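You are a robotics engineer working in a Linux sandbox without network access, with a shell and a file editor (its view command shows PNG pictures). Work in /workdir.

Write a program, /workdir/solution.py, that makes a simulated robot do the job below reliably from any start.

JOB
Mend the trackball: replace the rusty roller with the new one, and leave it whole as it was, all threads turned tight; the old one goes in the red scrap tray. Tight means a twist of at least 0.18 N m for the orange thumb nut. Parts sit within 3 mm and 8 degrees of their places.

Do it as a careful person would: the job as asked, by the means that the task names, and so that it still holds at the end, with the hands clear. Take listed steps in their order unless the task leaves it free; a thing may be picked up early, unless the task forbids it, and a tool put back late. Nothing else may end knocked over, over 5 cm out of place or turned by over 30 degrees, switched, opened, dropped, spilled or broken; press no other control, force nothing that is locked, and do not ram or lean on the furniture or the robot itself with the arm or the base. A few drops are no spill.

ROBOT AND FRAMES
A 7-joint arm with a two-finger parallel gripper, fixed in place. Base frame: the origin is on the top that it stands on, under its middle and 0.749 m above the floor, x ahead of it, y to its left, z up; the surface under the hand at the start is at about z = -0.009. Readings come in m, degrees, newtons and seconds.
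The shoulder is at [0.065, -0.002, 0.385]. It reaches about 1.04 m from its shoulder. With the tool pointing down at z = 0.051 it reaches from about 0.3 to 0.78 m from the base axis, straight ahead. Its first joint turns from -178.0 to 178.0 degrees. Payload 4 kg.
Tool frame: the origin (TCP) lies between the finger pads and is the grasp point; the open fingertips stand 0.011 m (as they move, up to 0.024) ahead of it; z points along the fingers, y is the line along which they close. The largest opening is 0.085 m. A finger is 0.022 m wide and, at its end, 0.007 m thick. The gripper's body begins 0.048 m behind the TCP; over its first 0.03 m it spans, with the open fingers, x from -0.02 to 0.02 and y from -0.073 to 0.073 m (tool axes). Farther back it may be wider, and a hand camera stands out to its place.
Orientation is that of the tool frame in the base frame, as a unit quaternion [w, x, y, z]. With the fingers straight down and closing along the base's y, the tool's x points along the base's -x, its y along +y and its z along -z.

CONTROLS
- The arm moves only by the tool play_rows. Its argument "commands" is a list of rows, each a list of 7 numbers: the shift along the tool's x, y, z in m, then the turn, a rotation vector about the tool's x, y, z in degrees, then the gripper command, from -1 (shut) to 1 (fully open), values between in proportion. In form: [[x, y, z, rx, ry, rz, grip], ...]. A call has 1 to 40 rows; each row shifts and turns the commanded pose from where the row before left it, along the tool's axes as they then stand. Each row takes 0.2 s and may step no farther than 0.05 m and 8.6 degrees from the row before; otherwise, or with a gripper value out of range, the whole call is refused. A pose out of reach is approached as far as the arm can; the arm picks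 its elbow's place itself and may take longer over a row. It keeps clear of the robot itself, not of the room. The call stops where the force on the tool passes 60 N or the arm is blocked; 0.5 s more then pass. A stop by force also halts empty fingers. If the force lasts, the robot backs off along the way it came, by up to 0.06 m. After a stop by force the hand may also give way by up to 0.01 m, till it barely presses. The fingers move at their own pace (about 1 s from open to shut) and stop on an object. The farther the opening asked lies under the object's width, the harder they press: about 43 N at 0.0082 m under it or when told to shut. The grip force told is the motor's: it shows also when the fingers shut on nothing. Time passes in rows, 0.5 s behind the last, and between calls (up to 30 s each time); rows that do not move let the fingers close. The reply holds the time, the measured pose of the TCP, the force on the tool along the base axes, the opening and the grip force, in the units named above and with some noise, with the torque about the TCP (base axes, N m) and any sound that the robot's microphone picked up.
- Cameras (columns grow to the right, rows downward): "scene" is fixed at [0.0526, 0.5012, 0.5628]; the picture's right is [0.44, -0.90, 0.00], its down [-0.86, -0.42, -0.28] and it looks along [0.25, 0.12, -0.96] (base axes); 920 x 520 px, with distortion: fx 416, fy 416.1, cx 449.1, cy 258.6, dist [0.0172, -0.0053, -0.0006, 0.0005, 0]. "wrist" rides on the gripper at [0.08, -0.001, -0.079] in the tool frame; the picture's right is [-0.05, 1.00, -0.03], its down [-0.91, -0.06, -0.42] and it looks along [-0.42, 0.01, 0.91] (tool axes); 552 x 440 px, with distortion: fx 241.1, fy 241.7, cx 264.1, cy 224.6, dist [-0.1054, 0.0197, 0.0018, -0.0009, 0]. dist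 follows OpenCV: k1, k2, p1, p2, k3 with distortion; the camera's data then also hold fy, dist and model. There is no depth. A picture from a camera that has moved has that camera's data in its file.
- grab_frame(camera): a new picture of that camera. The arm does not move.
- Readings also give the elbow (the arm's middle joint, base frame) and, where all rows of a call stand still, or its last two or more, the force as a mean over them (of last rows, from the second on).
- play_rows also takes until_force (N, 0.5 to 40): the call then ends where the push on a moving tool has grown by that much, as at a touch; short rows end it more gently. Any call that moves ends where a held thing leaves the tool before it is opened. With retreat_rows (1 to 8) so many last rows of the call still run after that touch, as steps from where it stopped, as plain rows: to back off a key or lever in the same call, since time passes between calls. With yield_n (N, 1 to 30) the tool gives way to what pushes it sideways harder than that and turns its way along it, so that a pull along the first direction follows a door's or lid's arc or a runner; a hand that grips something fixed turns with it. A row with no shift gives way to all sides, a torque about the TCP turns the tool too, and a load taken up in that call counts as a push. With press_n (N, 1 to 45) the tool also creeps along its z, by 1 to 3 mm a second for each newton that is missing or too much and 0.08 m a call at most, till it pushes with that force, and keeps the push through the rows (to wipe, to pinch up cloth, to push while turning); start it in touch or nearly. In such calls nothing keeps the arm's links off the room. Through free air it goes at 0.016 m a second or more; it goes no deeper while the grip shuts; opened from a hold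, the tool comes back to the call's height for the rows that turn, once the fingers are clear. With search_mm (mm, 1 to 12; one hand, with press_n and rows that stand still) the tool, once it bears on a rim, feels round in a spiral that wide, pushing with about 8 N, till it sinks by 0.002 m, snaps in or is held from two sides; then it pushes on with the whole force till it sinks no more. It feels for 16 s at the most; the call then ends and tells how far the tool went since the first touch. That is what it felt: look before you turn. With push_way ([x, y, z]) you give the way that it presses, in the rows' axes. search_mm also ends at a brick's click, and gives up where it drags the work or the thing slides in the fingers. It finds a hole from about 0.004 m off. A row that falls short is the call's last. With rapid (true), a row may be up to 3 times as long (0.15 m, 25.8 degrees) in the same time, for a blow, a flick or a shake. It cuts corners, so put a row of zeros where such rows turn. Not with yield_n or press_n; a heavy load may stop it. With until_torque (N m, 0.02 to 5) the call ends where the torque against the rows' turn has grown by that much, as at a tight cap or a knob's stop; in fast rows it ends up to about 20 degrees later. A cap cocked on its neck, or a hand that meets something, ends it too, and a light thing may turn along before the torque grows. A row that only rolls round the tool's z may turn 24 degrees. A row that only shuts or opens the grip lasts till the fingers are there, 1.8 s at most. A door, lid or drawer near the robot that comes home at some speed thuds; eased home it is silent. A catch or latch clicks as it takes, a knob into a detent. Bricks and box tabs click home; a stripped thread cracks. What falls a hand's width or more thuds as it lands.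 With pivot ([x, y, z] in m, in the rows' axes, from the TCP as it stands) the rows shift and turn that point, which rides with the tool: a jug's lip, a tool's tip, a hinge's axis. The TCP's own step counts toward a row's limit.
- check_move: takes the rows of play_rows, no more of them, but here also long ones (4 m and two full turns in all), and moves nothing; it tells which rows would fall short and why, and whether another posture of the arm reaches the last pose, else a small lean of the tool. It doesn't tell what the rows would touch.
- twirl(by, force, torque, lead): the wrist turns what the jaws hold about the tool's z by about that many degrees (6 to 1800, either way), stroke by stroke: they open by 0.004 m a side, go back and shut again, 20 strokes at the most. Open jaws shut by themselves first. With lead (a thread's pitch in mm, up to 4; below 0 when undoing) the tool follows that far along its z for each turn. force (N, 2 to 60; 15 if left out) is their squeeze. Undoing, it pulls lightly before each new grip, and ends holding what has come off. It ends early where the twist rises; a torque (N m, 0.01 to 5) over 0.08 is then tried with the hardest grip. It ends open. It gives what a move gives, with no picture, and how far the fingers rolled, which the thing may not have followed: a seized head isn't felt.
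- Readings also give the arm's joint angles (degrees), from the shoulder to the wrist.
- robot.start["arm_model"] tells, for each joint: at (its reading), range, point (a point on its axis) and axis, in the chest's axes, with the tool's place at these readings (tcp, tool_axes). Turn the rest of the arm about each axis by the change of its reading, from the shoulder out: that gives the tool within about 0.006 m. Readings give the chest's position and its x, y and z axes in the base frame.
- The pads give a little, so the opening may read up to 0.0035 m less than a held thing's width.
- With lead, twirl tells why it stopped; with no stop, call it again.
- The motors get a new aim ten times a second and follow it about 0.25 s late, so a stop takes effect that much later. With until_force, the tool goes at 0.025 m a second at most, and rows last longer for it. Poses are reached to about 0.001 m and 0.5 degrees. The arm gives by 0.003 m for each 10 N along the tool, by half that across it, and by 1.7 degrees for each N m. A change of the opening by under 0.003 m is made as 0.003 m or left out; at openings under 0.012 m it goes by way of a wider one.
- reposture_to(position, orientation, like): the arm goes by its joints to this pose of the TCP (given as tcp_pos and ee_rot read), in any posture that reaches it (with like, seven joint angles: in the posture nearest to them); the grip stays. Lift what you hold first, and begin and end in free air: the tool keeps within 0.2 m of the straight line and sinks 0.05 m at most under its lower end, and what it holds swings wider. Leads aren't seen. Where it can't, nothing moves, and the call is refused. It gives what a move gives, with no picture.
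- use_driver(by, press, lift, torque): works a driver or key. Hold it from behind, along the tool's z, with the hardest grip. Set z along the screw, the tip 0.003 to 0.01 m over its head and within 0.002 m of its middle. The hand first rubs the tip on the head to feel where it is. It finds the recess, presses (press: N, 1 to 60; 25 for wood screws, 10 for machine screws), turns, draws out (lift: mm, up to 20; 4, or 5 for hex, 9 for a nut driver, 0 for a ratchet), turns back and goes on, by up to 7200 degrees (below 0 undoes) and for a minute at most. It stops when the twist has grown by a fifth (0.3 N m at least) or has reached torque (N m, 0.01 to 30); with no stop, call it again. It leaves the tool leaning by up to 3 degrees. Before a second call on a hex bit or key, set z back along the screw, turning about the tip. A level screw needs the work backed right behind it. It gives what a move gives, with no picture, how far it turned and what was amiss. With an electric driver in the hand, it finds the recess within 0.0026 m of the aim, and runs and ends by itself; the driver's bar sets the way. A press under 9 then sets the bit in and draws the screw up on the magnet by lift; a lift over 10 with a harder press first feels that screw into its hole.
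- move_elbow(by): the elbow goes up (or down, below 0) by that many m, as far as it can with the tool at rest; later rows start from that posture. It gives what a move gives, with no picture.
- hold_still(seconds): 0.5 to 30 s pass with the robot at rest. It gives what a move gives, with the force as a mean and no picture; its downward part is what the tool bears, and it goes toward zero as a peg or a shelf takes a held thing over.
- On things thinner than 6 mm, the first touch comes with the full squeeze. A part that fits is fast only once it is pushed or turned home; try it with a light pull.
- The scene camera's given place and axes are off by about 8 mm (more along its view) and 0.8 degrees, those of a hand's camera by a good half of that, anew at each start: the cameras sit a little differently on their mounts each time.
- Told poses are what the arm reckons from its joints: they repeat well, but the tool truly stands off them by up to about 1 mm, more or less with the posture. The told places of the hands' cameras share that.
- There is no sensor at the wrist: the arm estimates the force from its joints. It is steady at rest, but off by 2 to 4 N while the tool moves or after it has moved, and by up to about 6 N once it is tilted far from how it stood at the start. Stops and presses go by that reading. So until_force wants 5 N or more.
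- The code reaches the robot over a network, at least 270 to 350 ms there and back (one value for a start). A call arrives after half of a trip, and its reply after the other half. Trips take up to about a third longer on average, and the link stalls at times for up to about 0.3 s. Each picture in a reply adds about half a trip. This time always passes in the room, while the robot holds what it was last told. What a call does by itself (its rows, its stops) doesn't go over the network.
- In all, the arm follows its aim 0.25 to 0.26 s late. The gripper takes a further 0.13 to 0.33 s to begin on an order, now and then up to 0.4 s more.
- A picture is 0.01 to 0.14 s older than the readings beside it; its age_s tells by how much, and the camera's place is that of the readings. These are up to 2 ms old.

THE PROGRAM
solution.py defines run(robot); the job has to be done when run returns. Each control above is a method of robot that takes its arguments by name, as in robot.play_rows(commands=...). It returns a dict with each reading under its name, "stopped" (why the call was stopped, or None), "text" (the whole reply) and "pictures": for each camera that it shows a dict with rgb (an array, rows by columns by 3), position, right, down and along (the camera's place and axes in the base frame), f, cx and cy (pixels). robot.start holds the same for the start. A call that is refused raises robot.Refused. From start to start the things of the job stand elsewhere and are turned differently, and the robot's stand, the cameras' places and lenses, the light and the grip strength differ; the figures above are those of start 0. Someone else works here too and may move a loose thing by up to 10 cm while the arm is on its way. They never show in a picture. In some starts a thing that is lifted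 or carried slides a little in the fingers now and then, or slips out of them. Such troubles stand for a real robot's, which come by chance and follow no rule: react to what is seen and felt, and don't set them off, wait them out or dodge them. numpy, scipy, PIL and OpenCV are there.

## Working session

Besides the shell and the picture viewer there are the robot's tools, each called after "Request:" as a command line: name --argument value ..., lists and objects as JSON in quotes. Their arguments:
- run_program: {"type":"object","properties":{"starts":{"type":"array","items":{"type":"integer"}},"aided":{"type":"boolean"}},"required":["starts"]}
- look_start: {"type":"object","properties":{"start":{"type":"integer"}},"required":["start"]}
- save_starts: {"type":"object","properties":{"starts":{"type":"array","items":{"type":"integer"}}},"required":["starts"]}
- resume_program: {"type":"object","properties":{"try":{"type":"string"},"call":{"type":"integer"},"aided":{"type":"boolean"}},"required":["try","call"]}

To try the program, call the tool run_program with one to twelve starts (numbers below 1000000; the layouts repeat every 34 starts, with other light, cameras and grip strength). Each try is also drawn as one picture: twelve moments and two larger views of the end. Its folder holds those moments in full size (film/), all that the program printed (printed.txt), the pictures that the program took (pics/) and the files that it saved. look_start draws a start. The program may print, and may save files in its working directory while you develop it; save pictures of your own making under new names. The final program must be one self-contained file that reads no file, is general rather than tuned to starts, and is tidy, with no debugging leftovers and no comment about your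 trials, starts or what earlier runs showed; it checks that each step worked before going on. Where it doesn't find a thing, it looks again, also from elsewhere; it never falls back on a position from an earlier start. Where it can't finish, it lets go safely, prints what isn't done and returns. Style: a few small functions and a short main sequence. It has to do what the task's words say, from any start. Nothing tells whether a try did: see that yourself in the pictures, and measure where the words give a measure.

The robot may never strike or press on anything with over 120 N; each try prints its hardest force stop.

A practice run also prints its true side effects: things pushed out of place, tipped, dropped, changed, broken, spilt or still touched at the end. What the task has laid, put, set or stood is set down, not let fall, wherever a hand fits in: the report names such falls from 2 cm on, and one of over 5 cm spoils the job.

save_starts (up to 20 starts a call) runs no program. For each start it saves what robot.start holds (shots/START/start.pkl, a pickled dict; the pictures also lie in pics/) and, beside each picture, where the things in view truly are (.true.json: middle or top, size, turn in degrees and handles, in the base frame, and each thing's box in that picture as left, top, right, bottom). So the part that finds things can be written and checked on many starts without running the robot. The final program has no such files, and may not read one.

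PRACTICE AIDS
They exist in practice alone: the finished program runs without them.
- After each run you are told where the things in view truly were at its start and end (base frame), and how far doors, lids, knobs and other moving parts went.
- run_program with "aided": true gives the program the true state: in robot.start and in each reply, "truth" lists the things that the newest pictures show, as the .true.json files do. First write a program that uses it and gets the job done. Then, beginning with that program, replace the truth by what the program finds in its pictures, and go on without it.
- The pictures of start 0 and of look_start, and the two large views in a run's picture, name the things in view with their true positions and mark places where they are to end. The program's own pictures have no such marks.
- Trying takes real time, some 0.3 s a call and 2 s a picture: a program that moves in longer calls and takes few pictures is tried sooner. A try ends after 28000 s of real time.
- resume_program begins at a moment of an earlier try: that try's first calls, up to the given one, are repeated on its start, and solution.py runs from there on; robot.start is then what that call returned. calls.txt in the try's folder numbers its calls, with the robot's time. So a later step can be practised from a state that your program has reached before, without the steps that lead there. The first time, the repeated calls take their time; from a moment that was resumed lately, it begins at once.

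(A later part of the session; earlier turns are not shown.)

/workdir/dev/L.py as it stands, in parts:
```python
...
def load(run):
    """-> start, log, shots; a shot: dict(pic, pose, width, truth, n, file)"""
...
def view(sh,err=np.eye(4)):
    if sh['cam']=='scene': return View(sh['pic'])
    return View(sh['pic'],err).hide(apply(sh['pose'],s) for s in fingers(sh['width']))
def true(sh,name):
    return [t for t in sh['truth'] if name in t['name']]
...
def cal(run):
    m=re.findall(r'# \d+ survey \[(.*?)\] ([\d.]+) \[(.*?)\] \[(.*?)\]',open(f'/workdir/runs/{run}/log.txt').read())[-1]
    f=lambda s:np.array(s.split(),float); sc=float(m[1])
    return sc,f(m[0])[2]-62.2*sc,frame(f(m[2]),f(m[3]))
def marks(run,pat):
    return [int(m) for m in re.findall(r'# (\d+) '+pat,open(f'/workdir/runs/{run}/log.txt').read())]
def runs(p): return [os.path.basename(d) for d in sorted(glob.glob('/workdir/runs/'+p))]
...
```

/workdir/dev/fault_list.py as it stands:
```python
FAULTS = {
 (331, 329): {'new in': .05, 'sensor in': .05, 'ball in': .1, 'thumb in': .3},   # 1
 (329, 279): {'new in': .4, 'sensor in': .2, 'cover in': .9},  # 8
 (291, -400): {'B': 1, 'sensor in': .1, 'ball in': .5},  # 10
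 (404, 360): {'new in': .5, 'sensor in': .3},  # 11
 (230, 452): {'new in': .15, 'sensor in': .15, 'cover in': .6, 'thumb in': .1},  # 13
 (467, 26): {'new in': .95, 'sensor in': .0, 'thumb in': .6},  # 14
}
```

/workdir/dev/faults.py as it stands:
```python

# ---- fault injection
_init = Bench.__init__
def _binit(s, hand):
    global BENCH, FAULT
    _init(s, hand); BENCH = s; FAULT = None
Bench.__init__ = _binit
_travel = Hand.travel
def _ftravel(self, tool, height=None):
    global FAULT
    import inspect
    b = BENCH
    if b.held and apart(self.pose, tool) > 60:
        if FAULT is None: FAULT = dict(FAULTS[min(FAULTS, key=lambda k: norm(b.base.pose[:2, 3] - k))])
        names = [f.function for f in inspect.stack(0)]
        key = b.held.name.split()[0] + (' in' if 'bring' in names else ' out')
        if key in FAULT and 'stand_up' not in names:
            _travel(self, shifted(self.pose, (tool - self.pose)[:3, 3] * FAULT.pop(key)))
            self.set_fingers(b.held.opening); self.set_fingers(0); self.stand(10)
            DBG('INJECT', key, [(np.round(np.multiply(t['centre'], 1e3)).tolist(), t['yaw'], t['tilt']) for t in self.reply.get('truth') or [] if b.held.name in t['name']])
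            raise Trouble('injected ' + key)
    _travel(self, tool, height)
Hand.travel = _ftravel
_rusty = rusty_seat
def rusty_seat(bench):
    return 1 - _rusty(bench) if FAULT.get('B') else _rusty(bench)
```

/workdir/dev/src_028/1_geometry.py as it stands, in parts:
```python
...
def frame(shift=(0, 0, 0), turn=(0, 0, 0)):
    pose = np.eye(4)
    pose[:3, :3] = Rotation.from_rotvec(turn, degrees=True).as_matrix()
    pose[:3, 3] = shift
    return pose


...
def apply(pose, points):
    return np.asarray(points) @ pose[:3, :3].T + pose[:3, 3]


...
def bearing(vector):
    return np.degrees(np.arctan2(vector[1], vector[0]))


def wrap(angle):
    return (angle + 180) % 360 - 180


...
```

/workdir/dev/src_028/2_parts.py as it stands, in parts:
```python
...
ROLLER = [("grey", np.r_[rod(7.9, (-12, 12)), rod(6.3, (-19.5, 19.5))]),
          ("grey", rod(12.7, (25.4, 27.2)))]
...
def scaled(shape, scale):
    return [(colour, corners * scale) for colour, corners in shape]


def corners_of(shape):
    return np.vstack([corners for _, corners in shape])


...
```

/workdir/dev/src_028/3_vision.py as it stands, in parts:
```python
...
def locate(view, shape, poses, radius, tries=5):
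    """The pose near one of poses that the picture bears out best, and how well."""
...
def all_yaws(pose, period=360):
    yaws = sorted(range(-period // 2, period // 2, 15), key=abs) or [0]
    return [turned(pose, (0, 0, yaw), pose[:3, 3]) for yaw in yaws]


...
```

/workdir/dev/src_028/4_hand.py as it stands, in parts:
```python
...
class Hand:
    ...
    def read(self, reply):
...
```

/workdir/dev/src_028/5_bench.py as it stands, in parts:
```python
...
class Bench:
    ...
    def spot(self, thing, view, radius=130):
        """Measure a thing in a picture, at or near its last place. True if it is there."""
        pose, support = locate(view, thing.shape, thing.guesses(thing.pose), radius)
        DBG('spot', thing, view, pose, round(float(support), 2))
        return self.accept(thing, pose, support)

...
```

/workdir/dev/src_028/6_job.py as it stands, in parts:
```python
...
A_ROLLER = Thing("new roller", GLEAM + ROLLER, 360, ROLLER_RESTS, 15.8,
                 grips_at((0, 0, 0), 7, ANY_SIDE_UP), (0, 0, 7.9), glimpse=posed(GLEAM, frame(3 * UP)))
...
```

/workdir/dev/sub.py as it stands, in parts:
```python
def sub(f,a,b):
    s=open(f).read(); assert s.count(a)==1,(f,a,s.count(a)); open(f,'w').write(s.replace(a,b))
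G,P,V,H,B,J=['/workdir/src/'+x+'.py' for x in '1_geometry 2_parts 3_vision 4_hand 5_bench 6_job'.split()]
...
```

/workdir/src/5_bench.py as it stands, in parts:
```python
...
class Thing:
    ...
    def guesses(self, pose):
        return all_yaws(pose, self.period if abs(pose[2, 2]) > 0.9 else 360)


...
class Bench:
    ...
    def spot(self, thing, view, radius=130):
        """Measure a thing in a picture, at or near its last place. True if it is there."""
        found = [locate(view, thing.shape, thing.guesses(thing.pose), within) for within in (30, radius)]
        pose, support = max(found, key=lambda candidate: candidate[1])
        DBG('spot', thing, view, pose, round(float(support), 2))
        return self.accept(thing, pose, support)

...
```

```bash
cd /workdir && cat src/6_job.py; cat dev/tail.py; cat dev/build.sh
```

```text
# ---------------------------------------------------------------- the steps of the job

STROKE = 120        # a stroke on a nut turns the wrist this far to either side
THREAD = 5.5        # how far a nut runs down its stud
PUSH = 14           # the arm is sprung down by this much, so that the trackball doesn't turn along
TIGHT = 0.22        # N m
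RIPPLE = 0.18       # N m: how far a single reading of the twist may be off


def survey(bench):
    """Measure the trackball, the table's height and the hand's camera. Gives the high pictures."""
    hand, base = bench.hand, bench.base
    side = np.copysign(90, hand.roll)

    def look(roll, offset, height=None):
        hand.opening = WIDE
        hand.travel(over(base.pose, roll, offset), height)
        return hand.look()

    bench.seek(base, CLOSED, [hand.overview()])
    views = [look(side, (-40, 0, 0), SURVEY_HEIGHT)]
    bench.seek(base, CLOSED, views)
    views += [look(side, (-40, 60, 0)), look(side, (-10, -60, 0)),
              look(0, (-40, 0, 0)), look(-side, (0, 0, 0))]
    lid, height = posed(COVER, frame((0, 0, -4))), NUT_SEATS[0][2, 3]
    pose, scale, error = calibrate(views, lid, raised(base.pose, height), 1, np.eye(4))

    touch = at_fingertips(upright(apply(pose, (48 * scale, 38 * scale, 0)), bearing(hand.pose[:, 0])), 0)
    hand.set_fingers(0)
    hand.travel(touch)
    hand.go(line(hand.pose, raised(touch, 18)))
    if not hand.feel(raised(touch, -18), 8, 1.5):
        raise Trouble("the cover was not felt")
    pose[2, 3] = hand.pose[2, 3] - fingertip(0)
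    hand.rise()
    views.append(look(-side, (-40, 0, 0), SURVEY_HEIGHT))

    pose, scale, error = calibrate(views, lid, pose, scale, error)
    DBG('survey', pose[:3, 3].round(1), round(scale, 3), error[:3, 3].round(1), turn_of(error).round(2), [round(view.support(scaled(lid, scale), pose), 2) for view in views])
    if min(view.support(scaled(lid, scale), pose) for view in views) < 0.4:
        raise Trouble("the pictures of the trackball don't agree")
    base.pose, base.shape = raised(pose, -height * scale), scaled(CLOSED[:-1], scale)
    bench.table, bench.scale = base.pose[2, 3], scale
    hand.camera_error, hand.cruise = error, bench.table + 150
    return views[0], views[-1]


def unscrew(bench, nut):
    hand = bench.hand
    hand.regrip(-STROKE, nut.opening)
    hand.spring(-PUSH)
    hand.follow(hand.rolling(60 - STROKE, 6))
    hand.follow(hand.rolling(STROKE))
    hand.spring(PUSH)
    for stroke in range(1, 20):
        hand.regrip(-STROKE, nut.opening)
        hand.follow(hand.rolling(STROKE))
        if stroke >= 8:
            start = hand.pose
            if hand.tug(3.2) and not hand.feel(raised(start, 16), 10, 3):
                bench.grasp = frame((0, 0, -THREAD)) @ bench.grasp
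                return
            hand.spring(-3.2)
    raise Trouble("a thumb nut does not come off")


def unplug(bench, sensor):
    hand = bench.hand
    for pull in (10, 15, 20):
        if hand.tug(pull):
            return
        hand.go(line(hand.pose, raised(hand.pose, -pull), 3))
    raise Trouble(f"the {sensor.name} does not come out")


def across(part, axis):
    """The part with grips from all round that close along one of its axes."""
    low, high = corners_of(part.shape).min(0), corners_of(part.shape).max(0)
    points = np.array([(high[2] - 6) * UP, high[2] / 2 * UP])[:1 + (axis == 1)]
    points[:, axis] = (low + high)[axis] / 2
    turn = turn_between((0, 1, 0), np.eye(3)[axis])
    grips = [frame(point, turn) @ frame(turn=(0, pitch, 0)) @ frame((0, 0, 3)) @ way
             for point in points for pitch in range(0, 360, 10) for way in EITHER_WAY]
    return replace(part, width=(high - low)[axis], grips=grips)


def stand_up(bench, part):
    """Take a part that has toppled and set it down upright, or so that it can be stood up next."""
    spot, ways = bench.spot_of(part), [across(part, axis) for axis in range(3)]
    poses = [spot @ yaw @ rest for rest in part.rests for yaw in ANY_YAW[::2]] + [part.pose]
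    bothers = np.hstack([bench.bothers(way, sum(map(way.tools, poses), [])).reshape(len(poses), -1)
                         for way in ways])
    proper = np.array([pose[2, 2] > 0.8 for pose in poses])
    later = np.where(proper, 0, 50 + (bothers + bothers[proper].min(0)).min(1))
    total = 1.2 * bothers[-1] + bothers[:-1] + later[:-1, None]
    goal, grip = np.unravel_index(total.argmin(), total.shape)
    way, tool = [(way, tool) for way in ways for tool in way.tools(part.pose)][grip]
    DBG('stand_up', total.min().round(), later[goal].round(), poses[goal][2, :3].round(1))
    bench.take(way, bench.handiest(way, [tool]))
    bench.set_down([poses[goal]])
    part.pose = way.pose


def lift_out(bench, part):
    """Get a part into the fingers, from its seat or from wherever it lies."""
    hand = bench.hand
    bench.reach_for(part)
    for _ in range(4):
        if part.toppled:
            stand_up(bench, part)
            bench.reach_for(part)
    part.seated = norm((bench.base.pose @ part.seat - part.pose)[:3, 3]) < 4
    tool = bench.grip_for(part)
    if part.seated and part.kind == "nut":
        tool = raised(tool, THREAD)     # the fingers have to pass over the cover's ring
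    bench.take(part, tool)
    if part.seated and part.loosen:
        part.loosen(bench, part)
    part.seated, unladen = False, hand.force[2]
    hand.go(line(hand.pose, raised(hand.pose, 15), 4))
    if hand.force[2] < unladen - 7.5:
        hand.go(line(hand.pose, raised(hand.pose, -15), 4))
        bench.release()
        part.astray = True
        raise Trouble(f"something heavy came up with the {part.name}")


def take_off(bench, part):
    lift_out(bench, part)
    bench.park()


def look_inside(bench):
    """Tell the open base's front from its back."""
    base, before = bench.base, bench.base.pose
    base.shape, base.period = scaled(BASE, bench.scale), 360
    bench.find(base, lambda: over(base.pose, 0, (-40, 0, 0)))
    if base.pose[:3, 0] @ before[:3, 0] < 0:
        for part in bench.parts:
            part.seat = spin(180) @ part.seat


def rusty_seat(bench):
    """Which of the two seats holds the rusty roller."""
    base = bench.base
    barrels = [apply(seat, box(range(-10, 11), range(-4, 5), [6])) for seat in ROLLER_SEATS]
    for roll in (0, 90, -90):
        view = bench.find(base, lambda: over(base.pose, roll, (-40, 0, 0)))
        rgb, _ = view.sample(view.project(apply(base.pose, np.multiply(barrels, bench.scale))))
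        rust = tone(rgb, "rust").mean(1)
        DBG('rust', rust.round(2))
        if abs(rust[0] - rust[1]) > 0.2:
            return rust.argmax()
    raise Trouble("neither roller looks rusty")


def scrap(bench, roller):
    tray = bench.scrap_tray

    def goals():
        places = [frame((x, y, 4 + 12.7 * bench.scale)) for x, y in product((-20, 0, 20), repeat=2)]
        return [tray.pose @ place @ yaw @ side
                for place, yaw, side in product(places, ANY_YAW[::2], ANY_SIDE_UP)]

    lift_out(bench, roller)
    bench.find(tray, lambda: bench.tool_for(goals()))
    bench.set_down(goals())
    bench.find(tray, lambda: bench.hand.pose)
    if apart(roller.pose, tray.pose) > 45:
        raise Trouble("the rusty roller missed the scrap tray")


def bring(bench, part, turns=STILL):
    """Bring a part over its seat. Gives the tool pose that seats it, and a picture of the seat."""
    def tool():
        return bench.tool_for([bench.base.pose @ part.seat @ turn for turn in turns])

    if part.seated or part.astray:      # it went in badly or fell, so begin afresh from the table
        take_off(bench, part)
    lift_out(bench, part)
    overhang = bench.grasp[1, 3]
    view = bench.find(bench.base, lambda: tool() @ frame((-0.5 * abs(overhang), 1.5 * overhang, 0)))
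    bench.hand.travel(tool())
    bench.check_grasp()
    return tool(), view


def check_seat(bench, part, forces=()):
    """Feel with the shut fingers that a part is down in its seat, after pressing it till it snaps."""
    hand = bench.hand
    part.pose, part.seated = bench.base.pose @ part.seat, True
    top = part.pose @ bench.sized(upright(part.top, 0))
    home = bench.handiest(part, [at_fingertips(top @ turn, 0) for turn in ANY_YAW[::6]])
    hand.rise()
    hand.set_fingers(0)
    hand.travel(home)
    hand.settle(raised(home, 16), 1.5)
    hand.feel(raised(home, -6), 8)
    DBG('touch', part.name, (hand.pose - home)[:3, 3].round(1))
    for force in forces:
        if "snap" not in hand.heard:
            hand.stand(8, press_n=force, yield_n=2)
            DBG('press', force, (hand.pose - home)[:3, 3].round(1))
    if forces and "snap" not in hand.heard:
        hand.spring(-2.5)
    if abs(hand.pose[2, 3] - home[2, 3]) > 1.8:
        raise Trouble(f"the {part.name} is not down in its seat")
    hand.rise()


def put_in(bench, part, depth, turns=STILL):
    tool, _ = bring(bench, part, turns)
    nudges = (0, 0), (1.6, 0), (-1.6, 0), (0, 1.4), (0, -1.4), (3.2, 0), (-3.2, 0)
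    for nudge in nudges:
        if bench.lower(shifted(tool, (tool @ bench.grasp)[:3, :2] @ nudge), depth, within=0.5) < 2.7:
            bench.release()
            return check_seat(bench, part)
    raise Trouble(f"the {part.name} does not go into its place")


def enter(bench, tool, force, rim):
    """Lower the held part onto its peg or into its socket, and feel round if it stops rim high."""
    hand = bench.hand
    if bench.lower(tool, 16, force, 0.3) > rim:
        hand.stand(5, press_n=force, search_mm=3)
        DBG('searched', (hand.pose - tool)[:3, 3].round(1))
        if hand.pose[2, 3] - tool[2, 3] > rim:
            raise Trouble(f"the {bench.held.name} does not go into its place")


def plug_in(bench, sensor):
    tool, _ = bring(bench, sensor)
    bench.hand.heard = ""
    enter(bench, tool, 9, 4.5)
    bench.release()
    check_seat(bench, sensor, (20, 35, 45))


def tighten(hand, nut, height, run_on):
    """Turn a nut on, slowly at the end, and let go. Gives the twist that it withstood."""
    hand.spring(height - hand.pose[2, 3])
    hand.go(hand.rolling(STROKE))
    idle, twists = hand.twist, []
    hand.set_fingers(0)
    hand.spring(-PUSH)
    spare = 0.28 - max(hand.twist - idle, 0)
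    if run_on and spare > 0.1 and hand.follow(hand.rolling(20 - STROKE, 12), until_torque=spare):
        hand.spring(-PUSH)
    while len(twists) < 6 and np.sum(np.subtract(twists, idle) > 0.45) < 2:
        hand.follow(hand.rolling(hand.roll - 4))
        twists.append(hand.twist)
    DBG('push', hand.force, round(hand.pose[2, 3] - height, 1), round(hand.roll), idle, round(spare, 2))
    hand.spring(PUSH)
    hand.set_fingers(nut.opening)
    twists = np.subtract(twists, hand.twist)
    DBG('nip', round(max(twists[-4:].mean(), np.sort(twists)[-2] - RIPPLE), 2), np.round(twists, 2), hand.twist)
    return max(twists[-4:].mean(), np.sort(twists)[-2] - RIPPLE)


def screw_on(bench, nut):
    hand = bench.hand
    tool, view = bring(bench, nut, [spin(90), spin(-90)])
    seat = bench.base.pose @ nut.seat
    stud = fit([view], scaled(STUD_END, bench.scale), seat, (1, 1, 0, 0, 0, 0), (3, 2))
    DBG('stud', Thing('stud', scaled(STUD_END, bench.scale), 0), view, stud, (stud - seat)[:2, 3].round(1))
    enter(bench, shifted(tool, (stud - seat)[:3, 3] + THREAD * UP), 12, 3)
    nut.seated, nut.pose = True, seat
    hand.follow(hand.rolling(-STROKE, 12))
    hand.set_fingers(nut.opening)
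    bench.held = None
    height = bench.grip_for(nut)[2, 3] + THREAD
    was_tight = False
    for _ in range(30):
        tight = tighten(hand, nut, height, run_on=not was_tight) > TIGHT
        if tight and was_tight:
            bench.find(bench.base, lambda: over(bench.base.pose))
            return check_seat(bench, nut)
        was_tight = tight
    raise Trouble("a thumb nut does not get tight")


def free_hand(bench):
    """Get the hand empty and clear of the work."""
    hand, part = bench.hand, bench.held
    if part and (part.seated or hand.width < 3):
        if not part.seated:
            part.pose, part.astray = hand.pose @ bench.grasp, True
        bench.held = None
        hand.set_fingers(part.opening)
    hand.rise()
    if bench.held:
        bench.park()
        hand.rise()


def let_go(bench):
    """Set down what the hand holds, right below it if nothing better works, and get clear."""
    hand = bench.hand
    with suppress(Trouble):
        free_hand(bench)
    with suppress(Trouble):
        if bench.held:
            hand.feel(hand.above(hand.pose, bench.table + 10))
            bench.release()
        hand.rise()


def attempt(step, bench, *arguments):
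    """Do a step, starting it afresh if it goes wrong."""
    for count in range(1, 8):
        try:
            DBG('STEP', step.__name__, *[a.name for a in arguments if isinstance(a, Thing)])
            free_hand(bench)
            return step(bench, *arguments)
        except Trouble as trouble:
            print(f"{step.__name__}, try {count}: {trouble}")
            DBG('TROUBLE', trouble)
    raise Trouble(f"{step.__name__} keeps failing")


# ---------------------------------------------------------------- the job

THUMB_NUT = Thing("thumb nut", NUT, 0, NUT_RESTS, 24.6,
                  grips_at((0, 0, 7.7), 4.7, ANY_YAW[:12]), (0, 0, 15.4), unscrew)
THE_COVER = Thing("cover", COVER, 180, STILL, 8, grips_at((0, 54.2, 12), 5, EITHER_WAY), (48, 38, 4))
THE_BALL = Thing("ball", BALL, 0, BALL_RESTS, 57.2, grips_at((0, 0, 0), 8, ANY_YAW[:12]), (0, 0, 28.6))
A_SENSOR = Thing("sensor", SENSOR, 360, SENSOR_RESTS, 18,
                 grips_at((0, 0, 26), 7, STILL), (0, 0, 33.1), unplug)
A_ROLLER = Thing("new roller", GLEAM + ROLLER, 360, ROLLER_RESTS, 15.8,
                 grips_at((0, 0, 0), 7, ANY_SIDE_UP), (0, 0, 7.9), glimpse=posed(GLEAM, frame(3 * UP)))
THE_RUSTY = replace(A_ROLLER, name="rusty roller", shape=ROLLER, glimpse=RUST)


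def open_up(bench):
    views = attempt(survey, bench)
    attempt(Bench.seek, bench, bench.scrap_tray, SCRAP_TRAY, views)
    attempt(Bench.seek, bench, bench.spares_tray, SPARES_TRAY, views)
    nuts = [bench.add_part(THUMB_NUT, seat) for seat in NUT_SEATS]
    cover = bench.add_part(THE_COVER, COVER_SEAT)
    bench.plan_spots([cover] + nuts, views)
    for part in nuts + [cover]:
        attempt(take_off, bench, part)
    attempt(look_inside, bench)
    for seat in SENSOR_SEATS:
        bench.add_part(A_SENSOR, seat)
    attempt(take_off, bench, bench.add_part(THE_BALL, BALL_SEAT))


def swap_roller(bench):
    worn = attempt(rusty_seat, bench)
    sensor = bench.all("sensor")[worn]
    rusty = bench.add_part(THE_RUSTY, ROLLER_SEATS[worn])
    for seat in ROLLER_SEATS[1 - worn], IDLER_SEAT:
        bench.add_part(A_ROLLER, seat)
    attempt(take_off, bench, sensor)
    attempt(scrap, bench, rusty)
    new = bench.add_part(A_ROLLER)
    new.seat, new.pose = rusty.seat, raised(bench.spares_tray.pose, 20 * bench.scale)
    attempt(put_in, bench, new, 18, ANY_SIDE_UP)
    attempt(plug_in, bench, sensor)


def close_up(bench):
    attempt(put_in, bench, *bench.all("ball"), 14, ANY_YAW)
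    attempt(put_in, bench, *bench.all("cover"), 26)
    bench.base.shape, bench.base.period = scaled(CLOSED[:-1], bench.scale), 180
    for nut in bench.all("nut"):
        attempt(screw_on, bench, nut)


def run(robot):
    bench = Bench(Hand(robot))
    to_do = {"open the trackball": open_up, "swap the roller": swap_roller, "close it again": close_up}
    try:
        for name, stage in list(to_do.items()):
            stage(bench)
            del to_do[name]
    except Trouble as trouble:
        let_go(bench)
        print(f"Stopped, as {trouble}. Not done: {', '.join(to_do)}.")


# ---- development logging
import pickle as _pk, time as _tm
_run = run
class _Spy:
    def __init__(s, r): s.r = r; s.start = r.start; s.Refused = r.Refused; s.n = 0; s.log = []; s.f = open("log.txt", "w")
    def __getattr__(s, name):
        def call(**kw):
            import inspect
            who = '<'.join(f.function for f in inspect.stack(0)[1:7] if f.function not in ('follow', 'run', '<module>', 'go', 'stand'))
            o = getattr(s.r, name)(**kw); s.n += 1
            s.log.append((name, kw, {k: ({c: {a: b for a, b in p.items() if a != 'rgb'} for c, p in v.items()} if k == 'pictures' else v) for k, v in o.items()}))
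            opt = {k: v for k, v in kw.items() if k != 'commands'}
            if 'tcp_pos' in o:
                ex = [l[:90] for l in o['text'].split('\n') if not l.startswith(('chest', 'elbow', 'ee_rot', 'joint', 't:', 'tcp', 'wrist', 'mean', 'gr'))]
                print(s.n, 't%.0f' % o['t'], who, len(kw.get('commands', [])), opt or '', np.round(np.multiply(o['tcp_pos'], 1e3), 1).tolist(), 'F', o.get('mean force', o['wrist_force']), 'T', o['wrist_torque'][2], 'w%.1f' % (o['gripper_width'] * 1e3), 'j', [round(x) for x in o['joint angles']], *ex, file=s.f, flush=True)
            else:
                print(s.n, who, opt, file=s.f, flush=True)
            return o
        return call
def run(robot):
    global SPY
    SPY = _Spy(robot); t0 = _tm.time(); c0 = _tm.process_time()
    try: _run(SPY)
    except Exception as e:
        import traceback; print('CRASH', repr(e), [(f.name, f.lineno) for f in traceback.extract_tb(e.__traceback__)[-4:]])
    finally:
        _pk.dump((robot.start, SPY.log), open("log.pkl", "wb"))
        print('calls', SPY.n, 'real %.0f' % (_tm.time() - t0), 'cpu %.0f' % (_tm.process_time() - c0))
def DBG(tag, *a):
    a = list(a); extra = ''
    if len(a) > 2 and isinstance(a[1], View):
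        th, v, pose = a[:3]; a = [th.name] + a[3:]
        old = a.pop() if np.shape(a[-1]) == (4, 4) else None
        px = v.project(apply(pose, corners_of(th.shape))); c = (px.min(0) + px.max(0)) / 2; half = min(np.ptp(px, axis=0).max() / 2 + 18, 300); z = 150 / half; o = c - half
        im = np.clip(v.rgb[:, :, ::-1], 0, 255).astype(np.uint8).copy(); im[v.clear == 0] = im[v.clear == 0] * .8 + [0, 25, 0]
        im = cv2.warpAffine(im, np.array([[z, 0, -o[0] * z], [0, z, -o[1] * z]]), (300, 300), flags=cv2.INTER_CUBIC)
        for P, col in ((old, (255, 255, 255)), (pose, (255, 255, 0))):
            if P is not None:
                for _, k in th.shape:
                    for p in v.outline(apply(P, k))[1]: cv2.circle(im, tuple(int(x) for x in np.round((p - o) * z)), 1, col, -1)
        for e in v.edges(th.shape, pose, 2)[0]: cv2.circle(im, tuple(int(x) for x in np.round((e[3:5] - o) * z)), 1, (255, 0, 255), -1)
        cv2.imwrite('d%03d_%s_%s.png' % (SPY.n, tag, th.name.replace(' ', '')), im)
        k = corners_of(ROLLER if 'roller' in th.name else th.shape); mid = apply(pose, (k.min(0) + k.max(0)) / 2)
        tr = [o for n, _, o in SPY.log if n == 'grab_frame'][-1].get('truth') or []
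        tr = [t for t in tr if {'trackball': 'trackball base', 'ball': 'red ball'}.get(th.name, th.name) in t['name'] and 'centre' in t]
        extra = 'at %s y%.0f' % (mid.round(1).tolist(), bearing(pose[:, 0]))
        if tr:
            t = min(tr, key=lambda t: norm(np.multiply(t['centre'], 1e3) - mid))
            extra += ' err %s dy%.0f tilt%s' % ((mid - np.multiply(t['centre'], 1e3)).round(1).tolist(), wrap(bearing(pose[:, 0]) - t['yaw']), t.get('tilt'))
    print('  #', SPY.n, tag, *a, extra, file=SPY.f, flush=True)
np.set_printoptions(suppress=True, legacy='1.25') if np.__version__ >= '2' else np.set_printoptions(suppress=True)
#!/bin/bash
cd /workdir
if [ "$1" = final ]; then cat src/[0-9]*.py | grep -v '^ *DBG(' > solution.py
elif [ "$1" = faults ]; then cat src/[0-9]*.py dev/tail.py dev/faults.py dev/fault_list.py > solution.py
else cat src/[0-9]*.py dev/tail.py > solution.py; fi
python3 -m py_compile solution.py; python3 -m pyflakes solution.py 2>/dev/null; wc -l solution.py
```

```bash
cd /workdir && cat dev/L.py; cat dev/t_l.py; cat dev/t_f.py; cat dev/sub.py; ls; ls runs 2>/dev/null | tail -30
```

```text
import os; os.environ['OMP_NUM_THREADS']='1'
import pickle,json,time,glob,sys
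exec(''.join(open(f).read() for f in sorted(glob.glob('/workdir/src/[0-9]*.py'))))
np.set_printoptions(precision=2,suppress=True,linewidth=170)
def load(run):
    """-> start, log, shots; a shot: dict(pic, pose, width, truth, n, file)"""
    d=glob.glob(f'/workdir/runs/{run}')[0]
    start,log=pickle.load(open(d+'/log.pkl','rb'))
    files=sorted([f for f in glob.glob(d+'/pics/*.png')],key=lambda f:int(os.path.basename(f).split('_')[0]))
    files=files[-sum(n=='grab_frame' for n,_,_ in log):]
    shots=[];last=start
    for i,(n,kw,o) in enumerate(log,1):
        if 'tcp_pos' in o: last=o
        if n=='grab_frame':
            f=files[len(shots)]; p=dict(o['pictures'][kw['camera']]); p['rgb']=cv2.imread(f)[:,:,::-1]
            P=frame(np.multiply(last['tcp_pos'],1e3)); P[:3,:3]=Rotation.from_quat(np.roll(last['ee_rot'],-1)).as_matrix()
            shots.append(dict(pic=p,pose=P,width=last['gripper_width']*1e3,truth=o.get('truth'),n=i,file=f,cam=kw['camera']))
    return start,log,shots
def view(sh,err=np.eye(4)):
    if sh['cam']=='scene': return View(sh['pic'])
    return View(sh['pic'],err).hide(apply(sh['pose'],s) for s in fingers(sh['width']))
def true(sh,name):
    return [t for t in sh['truth'] if name in t['name']]
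def draw(v,items,zoom=3,half=70,centre=None):
    im=np.clip(v.rgb[:,:,::-1],0,255).astype(np.uint8).copy(); im[v.clear==0]=im[v.clear==0]*.8+[45,15,0]
    if centre is None: centre=v.project(apply(items[0][1],np.vstack([c for _,c in items[0][0]]).mean(0)))
    o=centre-half
    im=cv2.warpAffine(im,np.array([[zoom,0,-o[0]*zoom],[0,zoom,-o[1]*zoom]],float),(int(2*half*zoom),)*2,flags=cv2.INTER_CUBIC)
    for shape,pose in items:
        for c,k in shape:
            for p in v.outline(apply(pose,k))[1]: cv2.circle(im,tuple(int(x) for x in np.round((p-o)*zoom)),1,(255,255,0),-1)
        for e in v.edges(shape,pose,2)[0]: cv2.circle(im,tuple(int(x) for x in np.round((e[3:5]-o)*zoom)),1,(255,0,255),-1)
    return im
def sheet(ims,cols,out='/workdir/dev/m.png',labels=None):
    ims=[i.copy() for i in ims]
    for i,l in zip(ims,labels or []): cv2.putText(i,str(l),(3,13),0,.45,(0,0,0),3); cv2.putText(i,str(l),(3,13),0,.45,(255,255,255),1)
    while len(ims)%cols: ims.append(np.zeros_like(ims[0]))
    cv2.imwrite(out,np.vstack([np.hstack(ims[i:i+cols]) for i in range(0,len(ims),cols)]))
import re
def cal(run):
    m=re.findall(r'# \d+ survey \[(.*?)\] ([\d.]+) \[(.*?)\] \[(.*?)\]',open(f'/workdir/runs/{run}/log.txt').read())[-1]
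    f=lambda s:np.array(s.split(),float); sc=float(m[1])
    return sc,f(m[0])[2]-62.2*sc,frame(f(m[2]),f(m[3]))
def marks(run,pat):
    return [int(m) for m in re.findall(r'# (\d+) '+pat,open(f'/workdir/runs/{run}/log.txt').read())]
def runs(p): return [os.path.basename(d) for d in sorted(glob.glob('/workdir/runs/'+p))]
class FH:
    def travel(s,*a): pass
def bench_at(run,n):
    st,log,shots=load(run); sc,tz,err=cal(run); T={}
    for _,_,o in log[:n]:
        for t in o.get('truth') or []:
            if 'centre' in t: T.setdefault(t['name'],[]); 
        for k in T:
            l=[t for t in o.get('truth') or [] if t['name']==k]
            if l and (len(l)>=len(T[k]) or k not in('orange thumb nut',)): T[k]=l
    b=Bench(FH()); b.scale,b.table=sc,tz
    P=lambda t:frame((*np.multiply(t['centre'][:2],1e3),tz),(0,0,t['yaw']))
    b.base.pose=P(T['trackball base'][0]); b.scrap_tray.pose=P(T['red scrap tray'][0]); b.spares_tray.pose=P(T['spares tray'][0])
    b.add_part(THE_COVER).pose=P(T['trackball cover'][0]); b.add_part(THE_BALL).pose=frame(np.multiply(T['red ball'][0]['centre'],1e3))
    for t in T['orange thumb nut']: b.add_part(THUMB_NUT).pose=P(t)
    for seat in [IDLER_SEAT,ROLLER_SEATS[1]]: b.add_part(A_ROLLER,seat)
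    hi=[s for s in shots if s['cam']=='wrist' and s['pose'][2,3]>250][:2]
    b.plan_spots([],[view(s,err) for s in hi])
    return b,shots,err
exec(open('/workdir/dev/L.py').read())
run='029_start1047'; st,log,shots=load(run); sc,tz,err=cal(run)
s=[s for s in shots if s['n']==188][0]; v=view(s,err); t=true(s,'spares')[0]; print(t,true(s,'new roller'))
G=frame((*np.multiply(t['centre'][:2],1e3),tz+20*sc),(0,0,t['yaw'])); sh=scaled(A_ROLLER.shape,sc)
print([(round(float(c),2),P[:2,3].round(),round(bearing(P[:,0]))) for c,P in search(v,sh,all_yaws(G),130)[:12]])
cv2.imwrite('dev/m.png',v.rgb[:,:,::-1])
exec(open('/workdir/dev/L.py').read())
for run in runs('021*'):
    st,log,shots=load(run); sc,tz,err=cal(run); out=[]
    for name,m,tn,z in (('sensor',SENSOR,'optical',0),('thumb nut',NUT,'thumb',0),('new roller',A_ROLLER.shape,'new roller',20)):
        n=marks(run,'spot '+name)[-1]; s=[s for s in shots if s['n']==n][0]
        t=min(true(s,tn),key=lambda t:norm(np.multiply(t['centre'][:2],1e3)-s['pose'][:2,3])); p=np.multiply(t['centre'],1e3)
        sh=scaled(m,sc); P,sup=locate(view(s,err),sh,all_yaws(frame((p[0]+9,p[1]-7,tz+z*sc)),0 if m is NUT else 360),30); k=corners_of(sh)
        out+=[round(sup,2),(apply(P,(k.min(0)+k.max(0))/2)-p)[:2].round(1),round(wrap(bearing(P[:,0])-t['yaw']))*(m is not NUT),'|']
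    print(run,*out)
def sub(f,a,b):
    s=open(f).read(); assert s.count(a)==1,(f,a,s.count(a)); open(f,'w').write(s.replace(a,b))
G,P,V,H,B,J=['/workdir/src/'+x+'.py' for x in '1_geometry 2_parts 3_vision 4_hand 5_bench 6_job'.split()]
def between(f,a,b,new):
    s=open(f).read(); i=s.index(a); j=s.index(b,i); open(f,'w').write(s[:i]+new+s[j:])
__pycache__
dev
pics
runs
shots
solution.py
src
start0
025_start13
025_start14
025_start8
026_start1021
026_start1025
026_start1026
026_start1028
026_start1030
026_start1031
026_start1034
026_start1035
027_start1030
027_start1035
027_start7
028_start1025
028_start1035
028_start1036
028_start1037
028_start1038
028_start1039
028_start1040
028_start1042
029_start1043
029_start1044
029_start1045
029_start1046
029_start1047
029_start1048
029_start1051
029_start1052
```

```bash
cd /workdir && python3 - <<'EOF'
exec(open('dev/sub.py').read())
s=open(B).read()
if 'for within in' not in s:
    sub(B,'''        pose, support = locate(view, thing.shape, thing.guesses(thing.pose), radius)
''','''        found = [locate(view, thing.shape, thing.guesses(thing.pose), within) for within in (30, radius)]
        pose, support = max(found, key=lambda candidate: candidate[1])
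''')
EOF
cat > dev/t_m.py <<'EOF'
exec(open('/workdir/dev/L.py').read())
from multiprocessing import Pool
def f(run):
    st,log,shots=load(run); sc,tz,err=cal(run)
    try: n=marks(run,'spot new roller')[0]
    except IndexError: return run
    s=[s for s in shots if s['n']==n][0]; v=view(s,err); t=true(s,'spares')[0]; r=true(s,'new roller')[0]
    G=frame((*np.multiply(t['centre'][:2],1e3),tz+20*sc),(0,0,t['yaw'])); sh=scaled(A_ROLLER.shape,sc); k=corners_of(ROLLER)*sc; out=[run]
    for rad in (30,130):
        t0=time.process_time(); P,sup=locate(v,sh,all_yaws(G),rad)
        out+=[round(sup,2),(apply(P,(k.min(0)+k.max(0))/2)-np.multiply(r['centre'],1e3)).round(1),round(wrap(bearing(P[:,0])-r['yaw'])),'%.1fs'%(time.process_time()-t0),'|']
    return ' '.join(map(str,out))
with Pool(8) as p:
    for l in p.map(f,runs('028*')+runs('029*')): print(l)
EOF
python3 dev/t_m.py
```

```text
028_start1025 0.12 [-13.9  17.7  -0.2] 97 0.2s | 0.79 [ 0.3  0.3 -0.2] 0 0.5s |
028_start1035 0.77 [ 0.7 -0.5  0.6] 0 0.6s | 0.78 [ 0.9 -0.9  0.6] 0 0.6s |
028_start1036 0.76 [0.8 0.6 0.3] 2 0.3s | 0.78 [0.9 0.6 0.3] 1 0.5s |
028_start1037 0.0 [-38.2  -2.4  -0.5] 0 0.1s | 0.73 [ 2.9 -0.6 -0.5] 1 0.4s |
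028_start1038 0.73 [-1.6  0.2  0. ] 1 0.3s | 0.71 [-1.6  0.2  0. ] 0 0.3s |
028_start1039 0.69 [0.3 0.8 0.7] 0 0.5s | 0.72 [0.5 0.5 0.7] 0 0.6s |
028_start1040 0.0 [-39.7   3.8  -0.1] 0 0.1s | 0.73 [-0.2 -0.9 -0.1] 0 0.6s |
028_start1042 0.77 [ 0.3 -0.3  0.2] 1 0.3s | 0.76 [ 0.3 -0.3  0.2] 1 0.6s |
029_start1043 0.72 [-0.5  1.2  0.3] 1 0.3s | 0.72 [-0.6  1.2  0.3] 0 0.5s |
029_start1044 0.2 [-11.   26.    0.1] 75 0.4s | 0.82 [0.2 0.  0.1] -1 0.5s |
029_start1045 0.68 [-1.1 -2.6  0.5] -1 0.3s | 0.72 [-0.1 -0.7  0.5] 0 0.5s |
029_start1046 0.75 [ 2.2 -0.8 -0.1] 1 0.2s | 0.71 [ 2.1 -1.  -0.1] 2 0.5s |
029_start1047 0.8 [-2.6  1.1 -0.4] 1 0.3s | 0.24 [ -72.4 -128.8   -0.4] -84 0.5s |
029_start1048 0.0 [ -6.1 -43.4   0.2] 0 0.1s | 0.85 [ 0.3 -0.2  0.2] 1 0.4s |
029_start1051 0.72 [-0.9  0.4 -0.7] 1 0.5s | 0.74 [-0.9  0.3 -0.7] 1 0.5s |
029_start1052 0.82 [-0.3 -0.8  0.3] 0 0.5s | 0.82 [-0.3 -0.7  0.3] 0 0.5s |
```

```bash
cd /workdir && python3 - <<'EOF'
exec(open('dev/sub.py').read())
sub(B,'for within in (30, radius)','for within in (55, radius)')
EOF
sed -i 's/(30,130)/(55,130)/; s/runs(.028\*.)+/runs("026*")+runs("028*")+/' dev/t_m.py && python3 dev/t_m.py
dev/build.sh final; awk 'length>105{print FILENAME":"FNR": "length}' solution.py | wc -l; awk 'length>100' solution.py | wc -l; python3 -m pyflakes --version; python3 -m pylint --version; python3 - <<'EOF'
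import ast,collections,re
src=open('/workdir/solution.py').read()
t=ast.parse(src)
names=collections.Counter(re.findall(r'[A-Za-z_]\w*',src))
for n in ast.walk(t):
    if isinstance(n,(ast.FunctionDef,ast.ClassDef)) and names[n.name]<2: print('unused def',n.name)
    if isinstance(n,ast.Name) and isinstance(n.ctx,ast.Store) and names[n.id]<2: print('unused name',n.id)
    if isinstance(n,ast.FunctionDef):
        st={x.id for x in ast.walk(n) if isinstance(x,ast.Name) and isinstance(x.ctx,ast.Store)}|{a.arg for a in n.args.args}
        ld={x.id for x in ast.walk(n) if isinstance(x,ast.Name) and isinstance(x.ctx,ast.Load)}
        if st-ld-{'_','self'}: print(n.name,st-ld)
    if isinstance(n,(ast.Import,ast.ImportFrom)):
        for a in n.names:
            if names[a.asname or a.name]<2: print('unused import',a.name)
EOF
```

```text
026_start1021 0.71 [-0.7 -1.1  0.2] 0 0.6s | 0.71 [-0.7 -1.1  0.2] 0 0.6s |
026_start1025
026_start1026 0.88 [1.8 1.4 0. ] 1 0.6s | 0.88 [1.8 1.4 0. ] 1 0.5s |
026_start1028 0.72 [ 1.  -0.4  0.1] 0 0.6s | 0.72 [ 1.  -0.4  0.1] 0 0.6s |
026_start1030 0.82 [ 1.1 -1.   0.1] 0 0.2s | 0.82 [ 1.1 -1.   0.1] 0 0.4s |
026_start1031 0.7 [-1.2  1.3  0.7] 1 0.6s | 0.7 [-1.2  1.3  0.7] 1 0.6s |
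026_start1034 0.7 [ 0.3 -0.5  0.4] 0 0.3s | 0.7 [ 0.3 -0.5  0.4] 0 0.6s |
026_start1035 0.79 [ 0.8 -0.7  0.6] 0 0.6s | 0.79 [ 0.8 -0.7  0.6] 0 0.5s |
028_start1025 0.79 [ 0.3  0.3 -0.2] 0 0.6s | 0.79 [ 0.3  0.3 -0.2] 0 0.6s |
028_start1035 0.78 [ 0.9 -0.9  0.6] 0 0.6s | 0.78 [ 0.9 -0.9  0.6] 0 0.6s |
028_start1036 0.78 [0.9 0.6 0.3] 1 0.4s | 0.78 [0.9 0.6 0.3] 1 0.5s |
028_start1037 0.73 [ 2.9 -0.6 -0.5] 1 0.4s | 0.73 [ 2.9 -0.6 -0.5] 1 0.4s |
028_start1038 0.71 [-1.6  0.2  0. ] 0 0.3s | 0.71 [-1.6  0.2  0. ] 0 0.4s |
028_start1039 0.72 [0.5 0.5 0.7] 0 0.6s | 0.72 [0.5 0.5 0.7] 0 0.6s |
028_start1040 0.73 [-0.2 -0.9 -0.1] 0 0.5s | 0.73 [-0.2 -0.9 -0.1] 0 0.6s |
028_start1042 0.76 [ 0.3 -0.3  0.2] 1 0.5s | 0.76 [ 0.3 -0.3  0.2] 1 0.6s |
029_start1043 0.72 [-0.6  1.2  0.3] 0 0.6s | 0.72 [-0.6  1.2  0.3] 0 0.5s |
029_start1044 0.82 [0.2 0.  0.1] -1 0.8s | 0.82 [0.2 0.  0.1] -1 0.6s |
029_start1045 0.72 [-0.1 -0.7  0.5] 0 0.5s | 0.72 [-0.1 -0.7  0.5] 0 0.5s |
029_start1046 0.71 [ 2.1 -1.  -0.1] 2 0.4s | 0.71 [ 2.1 -1.  -0.1] 2 0.5s |
029_start1047 0.78 [-2.6  1.1 -0.4] 1 0.5s | 0.24 [ -72.4 -128.8   -0.4] -84 0.5s |
029_start1048 0.85 [ 0.3 -0.2  0.2] 1 0.5s | 0.85 [ 0.3 -0.2  0.2] 1 0.4s |
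029_start1051 0.74 [-0.9  0.3 -0.7] 1 0.6s | 0.74 [-0.9  0.3 -0.7] 1 0.5s |
029_start1052 0.82 [-0.3 -0.7  0.3] 0 0.5s | 0.82 [-0.3 -0.7  0.3] 0 0.5s |
1403 solution.py
1
17
python3.13: No module named pyflakes
python3.13: No module named pylint
```

```bash
cd /workdir && grep -n '' src/*.py | grep -v 'DBG(' | awk -F: '{l=$0; sub(/^[^:]*:[^:]*:/,"",l); if(length(l)>100) print $0}'; cat dev/audit.py; ls runs/029_start1047 | grep -v '^d[0-9]'; grep -n -B2 -A1 '^# -----' solution.py | head -50
```

```text
src/3_vision.py:136:            offset = steps[best + 4] + (after - before) / np.maximum(2 * top - before - after, 1e-6) / 4
src/3_vision.py:138:            rows = np.c_[apply(inv(pose), points), pixels + offset[:, None] * normals, normals, shares]
src/3_vision.py:245:        if contrast > 0.2 and all(apart(pose, g) > 15 or norm(turn_of(inv(g) @ pose)) > 40 for g in guesses):
src/3_vision.py:298:        inside, outside = (cv2.distanceTransform(np.uint8(m), cv2.DIST_L2, 5) for m in (mask, ~mask))
src/4_hand.py:20:    """The wrist's turn from its middle, where the hand's camera is on the side away from the arm."""
src/4_hand.py:56:    pad = np.r_[box((-12, 12), (face, face + 9), [tip]), box((-12, 12), (face, face + 16), [tip - 38])]
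src/4_hand.py:167:        """Shift the arm's aim up or down. While the fingers hold something fixed, the arm flexes."""
src/4_hand.py:191:        return View(picture, self.camera_error).hide(apply(self.pose, s) for s in fingers(self.width))
src/5_bench.py:148:        found = [locate(view, thing.shape, thing.guesses(thing.pose), within) for within in (55, radius)]
src/5_bench.py:248:            return np.dot(np.power(hits, 0.2), (60, 20, 4)) + lean_of(tool) + (roll_of(tool) / 90) ** 2
src/6_job.py:29:    touch = at_fingertips(upright(apply(pose, (48 * scale, 38 * scale, 0)), bearing(hand.pose[:, 0])), 0)
src/6_job.py:190:    """Feel with the shut fingers that a part is down in its seat, after pressing it till it snaps."""
src/6_job.py:216:        if bench.lower(shifted(tool, (tool @ bench.grasp)[:3, :2] @ nudge), depth, within=0.5) < 2.7:
src/6_job.py:326:THE_COVER = Thing("cover", COVER, 180, STILL, 8, grips_at((0, 54.2, 12), 5, EITHER_WAY), (48, 38, 4))
src/6_job.py:327:THE_BALL = Thing("ball", BALL, 0, BALL_RESTS, 57.2, grips_at((0, 0, 0), 8, ANY_YAW[:12]), (0, 0, 28.6))
src/6_job.py:331:                 grips_at((0, 0, 0), 7, ANY_SIDE_UP), (0, 0, 7.9), glimpse=posed(GLEAM, frame(3 * UP)))
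src/6_job.py:374:    to_do = {"open the trackball": open_up, "swap the roller": swap_roller, "close it again": close_up}
exec(open('/workdir/dev/L.py').read())
for run in sum((runs(p) for p in sys.argv[1:]),[]):
    st,log=pickle.load(open(f'/workdir/runs/{run}/log.pkl','rb')); txt=open(f'/workdir/runs/{run}/log.txt').read()
    first,last={},{}
    for _,_,o in log:
        T=o.get('truth') or []; b=[t for t in T if t['name']=='trackball base']
        if not b: continue
        B=frame(np.multiply(b[0]['centre'],1e3),(0,0,b[0]['yaw']))
        for t in T:
            if 'centre' not in t or t is b[0]: continue
            p=apply(inv(B),np.multiply(t['centre'],1e3))
            if norm(p[:2])<65 and p[2]<45:
                k=t['name'].replace('new','rusty')
                if 'nut' in k or 'sensor' in k: k+='+-'[int(p[0]<0)]
                v=(p,wrap(t['yaw']-b[0]['yaw']),t['tilt'],t['name']); first.setdefault(k,v); last[k]=v
    d=max(norm(last[k][0]-first[k][0]) for k in first)
    a=max(abs(wrap(last[k][1]-first[k][1])) for k in first if 'nut' not in k and 'ball' not in k)
    tl={k.split()[0]:last[k][2] for k in first if last[k][2]>3}
    nips=[re.findall(r'nip (\S+)',s)[-2:] for s in txt.split('touch thumb nut')[:-1]]
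    F=max(norm(o['wrist_force']) for _,_,o in log if 'wrist_force' in o)
    print(run.replace('start',''),last['rusty roller'][3][:3],len(first),'d%.1f a%d'%(d,a),tl,'F%.0f'%F,nips,'touch',[float(x.split()[-1]) for x in re.findall(r'touch [a-z ]+\[(.*?)\]',txt)],'S',txt.count('searched'),'L',txt.count(' lower '))
calls.txt
film
film.png
log.pkl
log.txt
pics
printed.txt
solution.py
18-
19-
20:# ---------------------------------------------------------------- geometry
21-
--
98-
99-
100:# ---------------------------------------------------------------- the things
101-# A shape is a list of (colour, corners of a convex solid) at nominal size.
--
164-
165-
166:# ---------------------------------------------------------------- seeing
167-
--
490-
491-
492:# ---------------------------------------------------------------- the hand
493-
--
686-
687-
688:# ---------------------------------------------------------------- finding, taking and putting
689-
--
1033-
1034-
1035:# ---------------------------------------------------------------- the steps of the job
1036-
--
1342-
1343-
1344:# ---------------------------------------------------------------- the job
1345-
```

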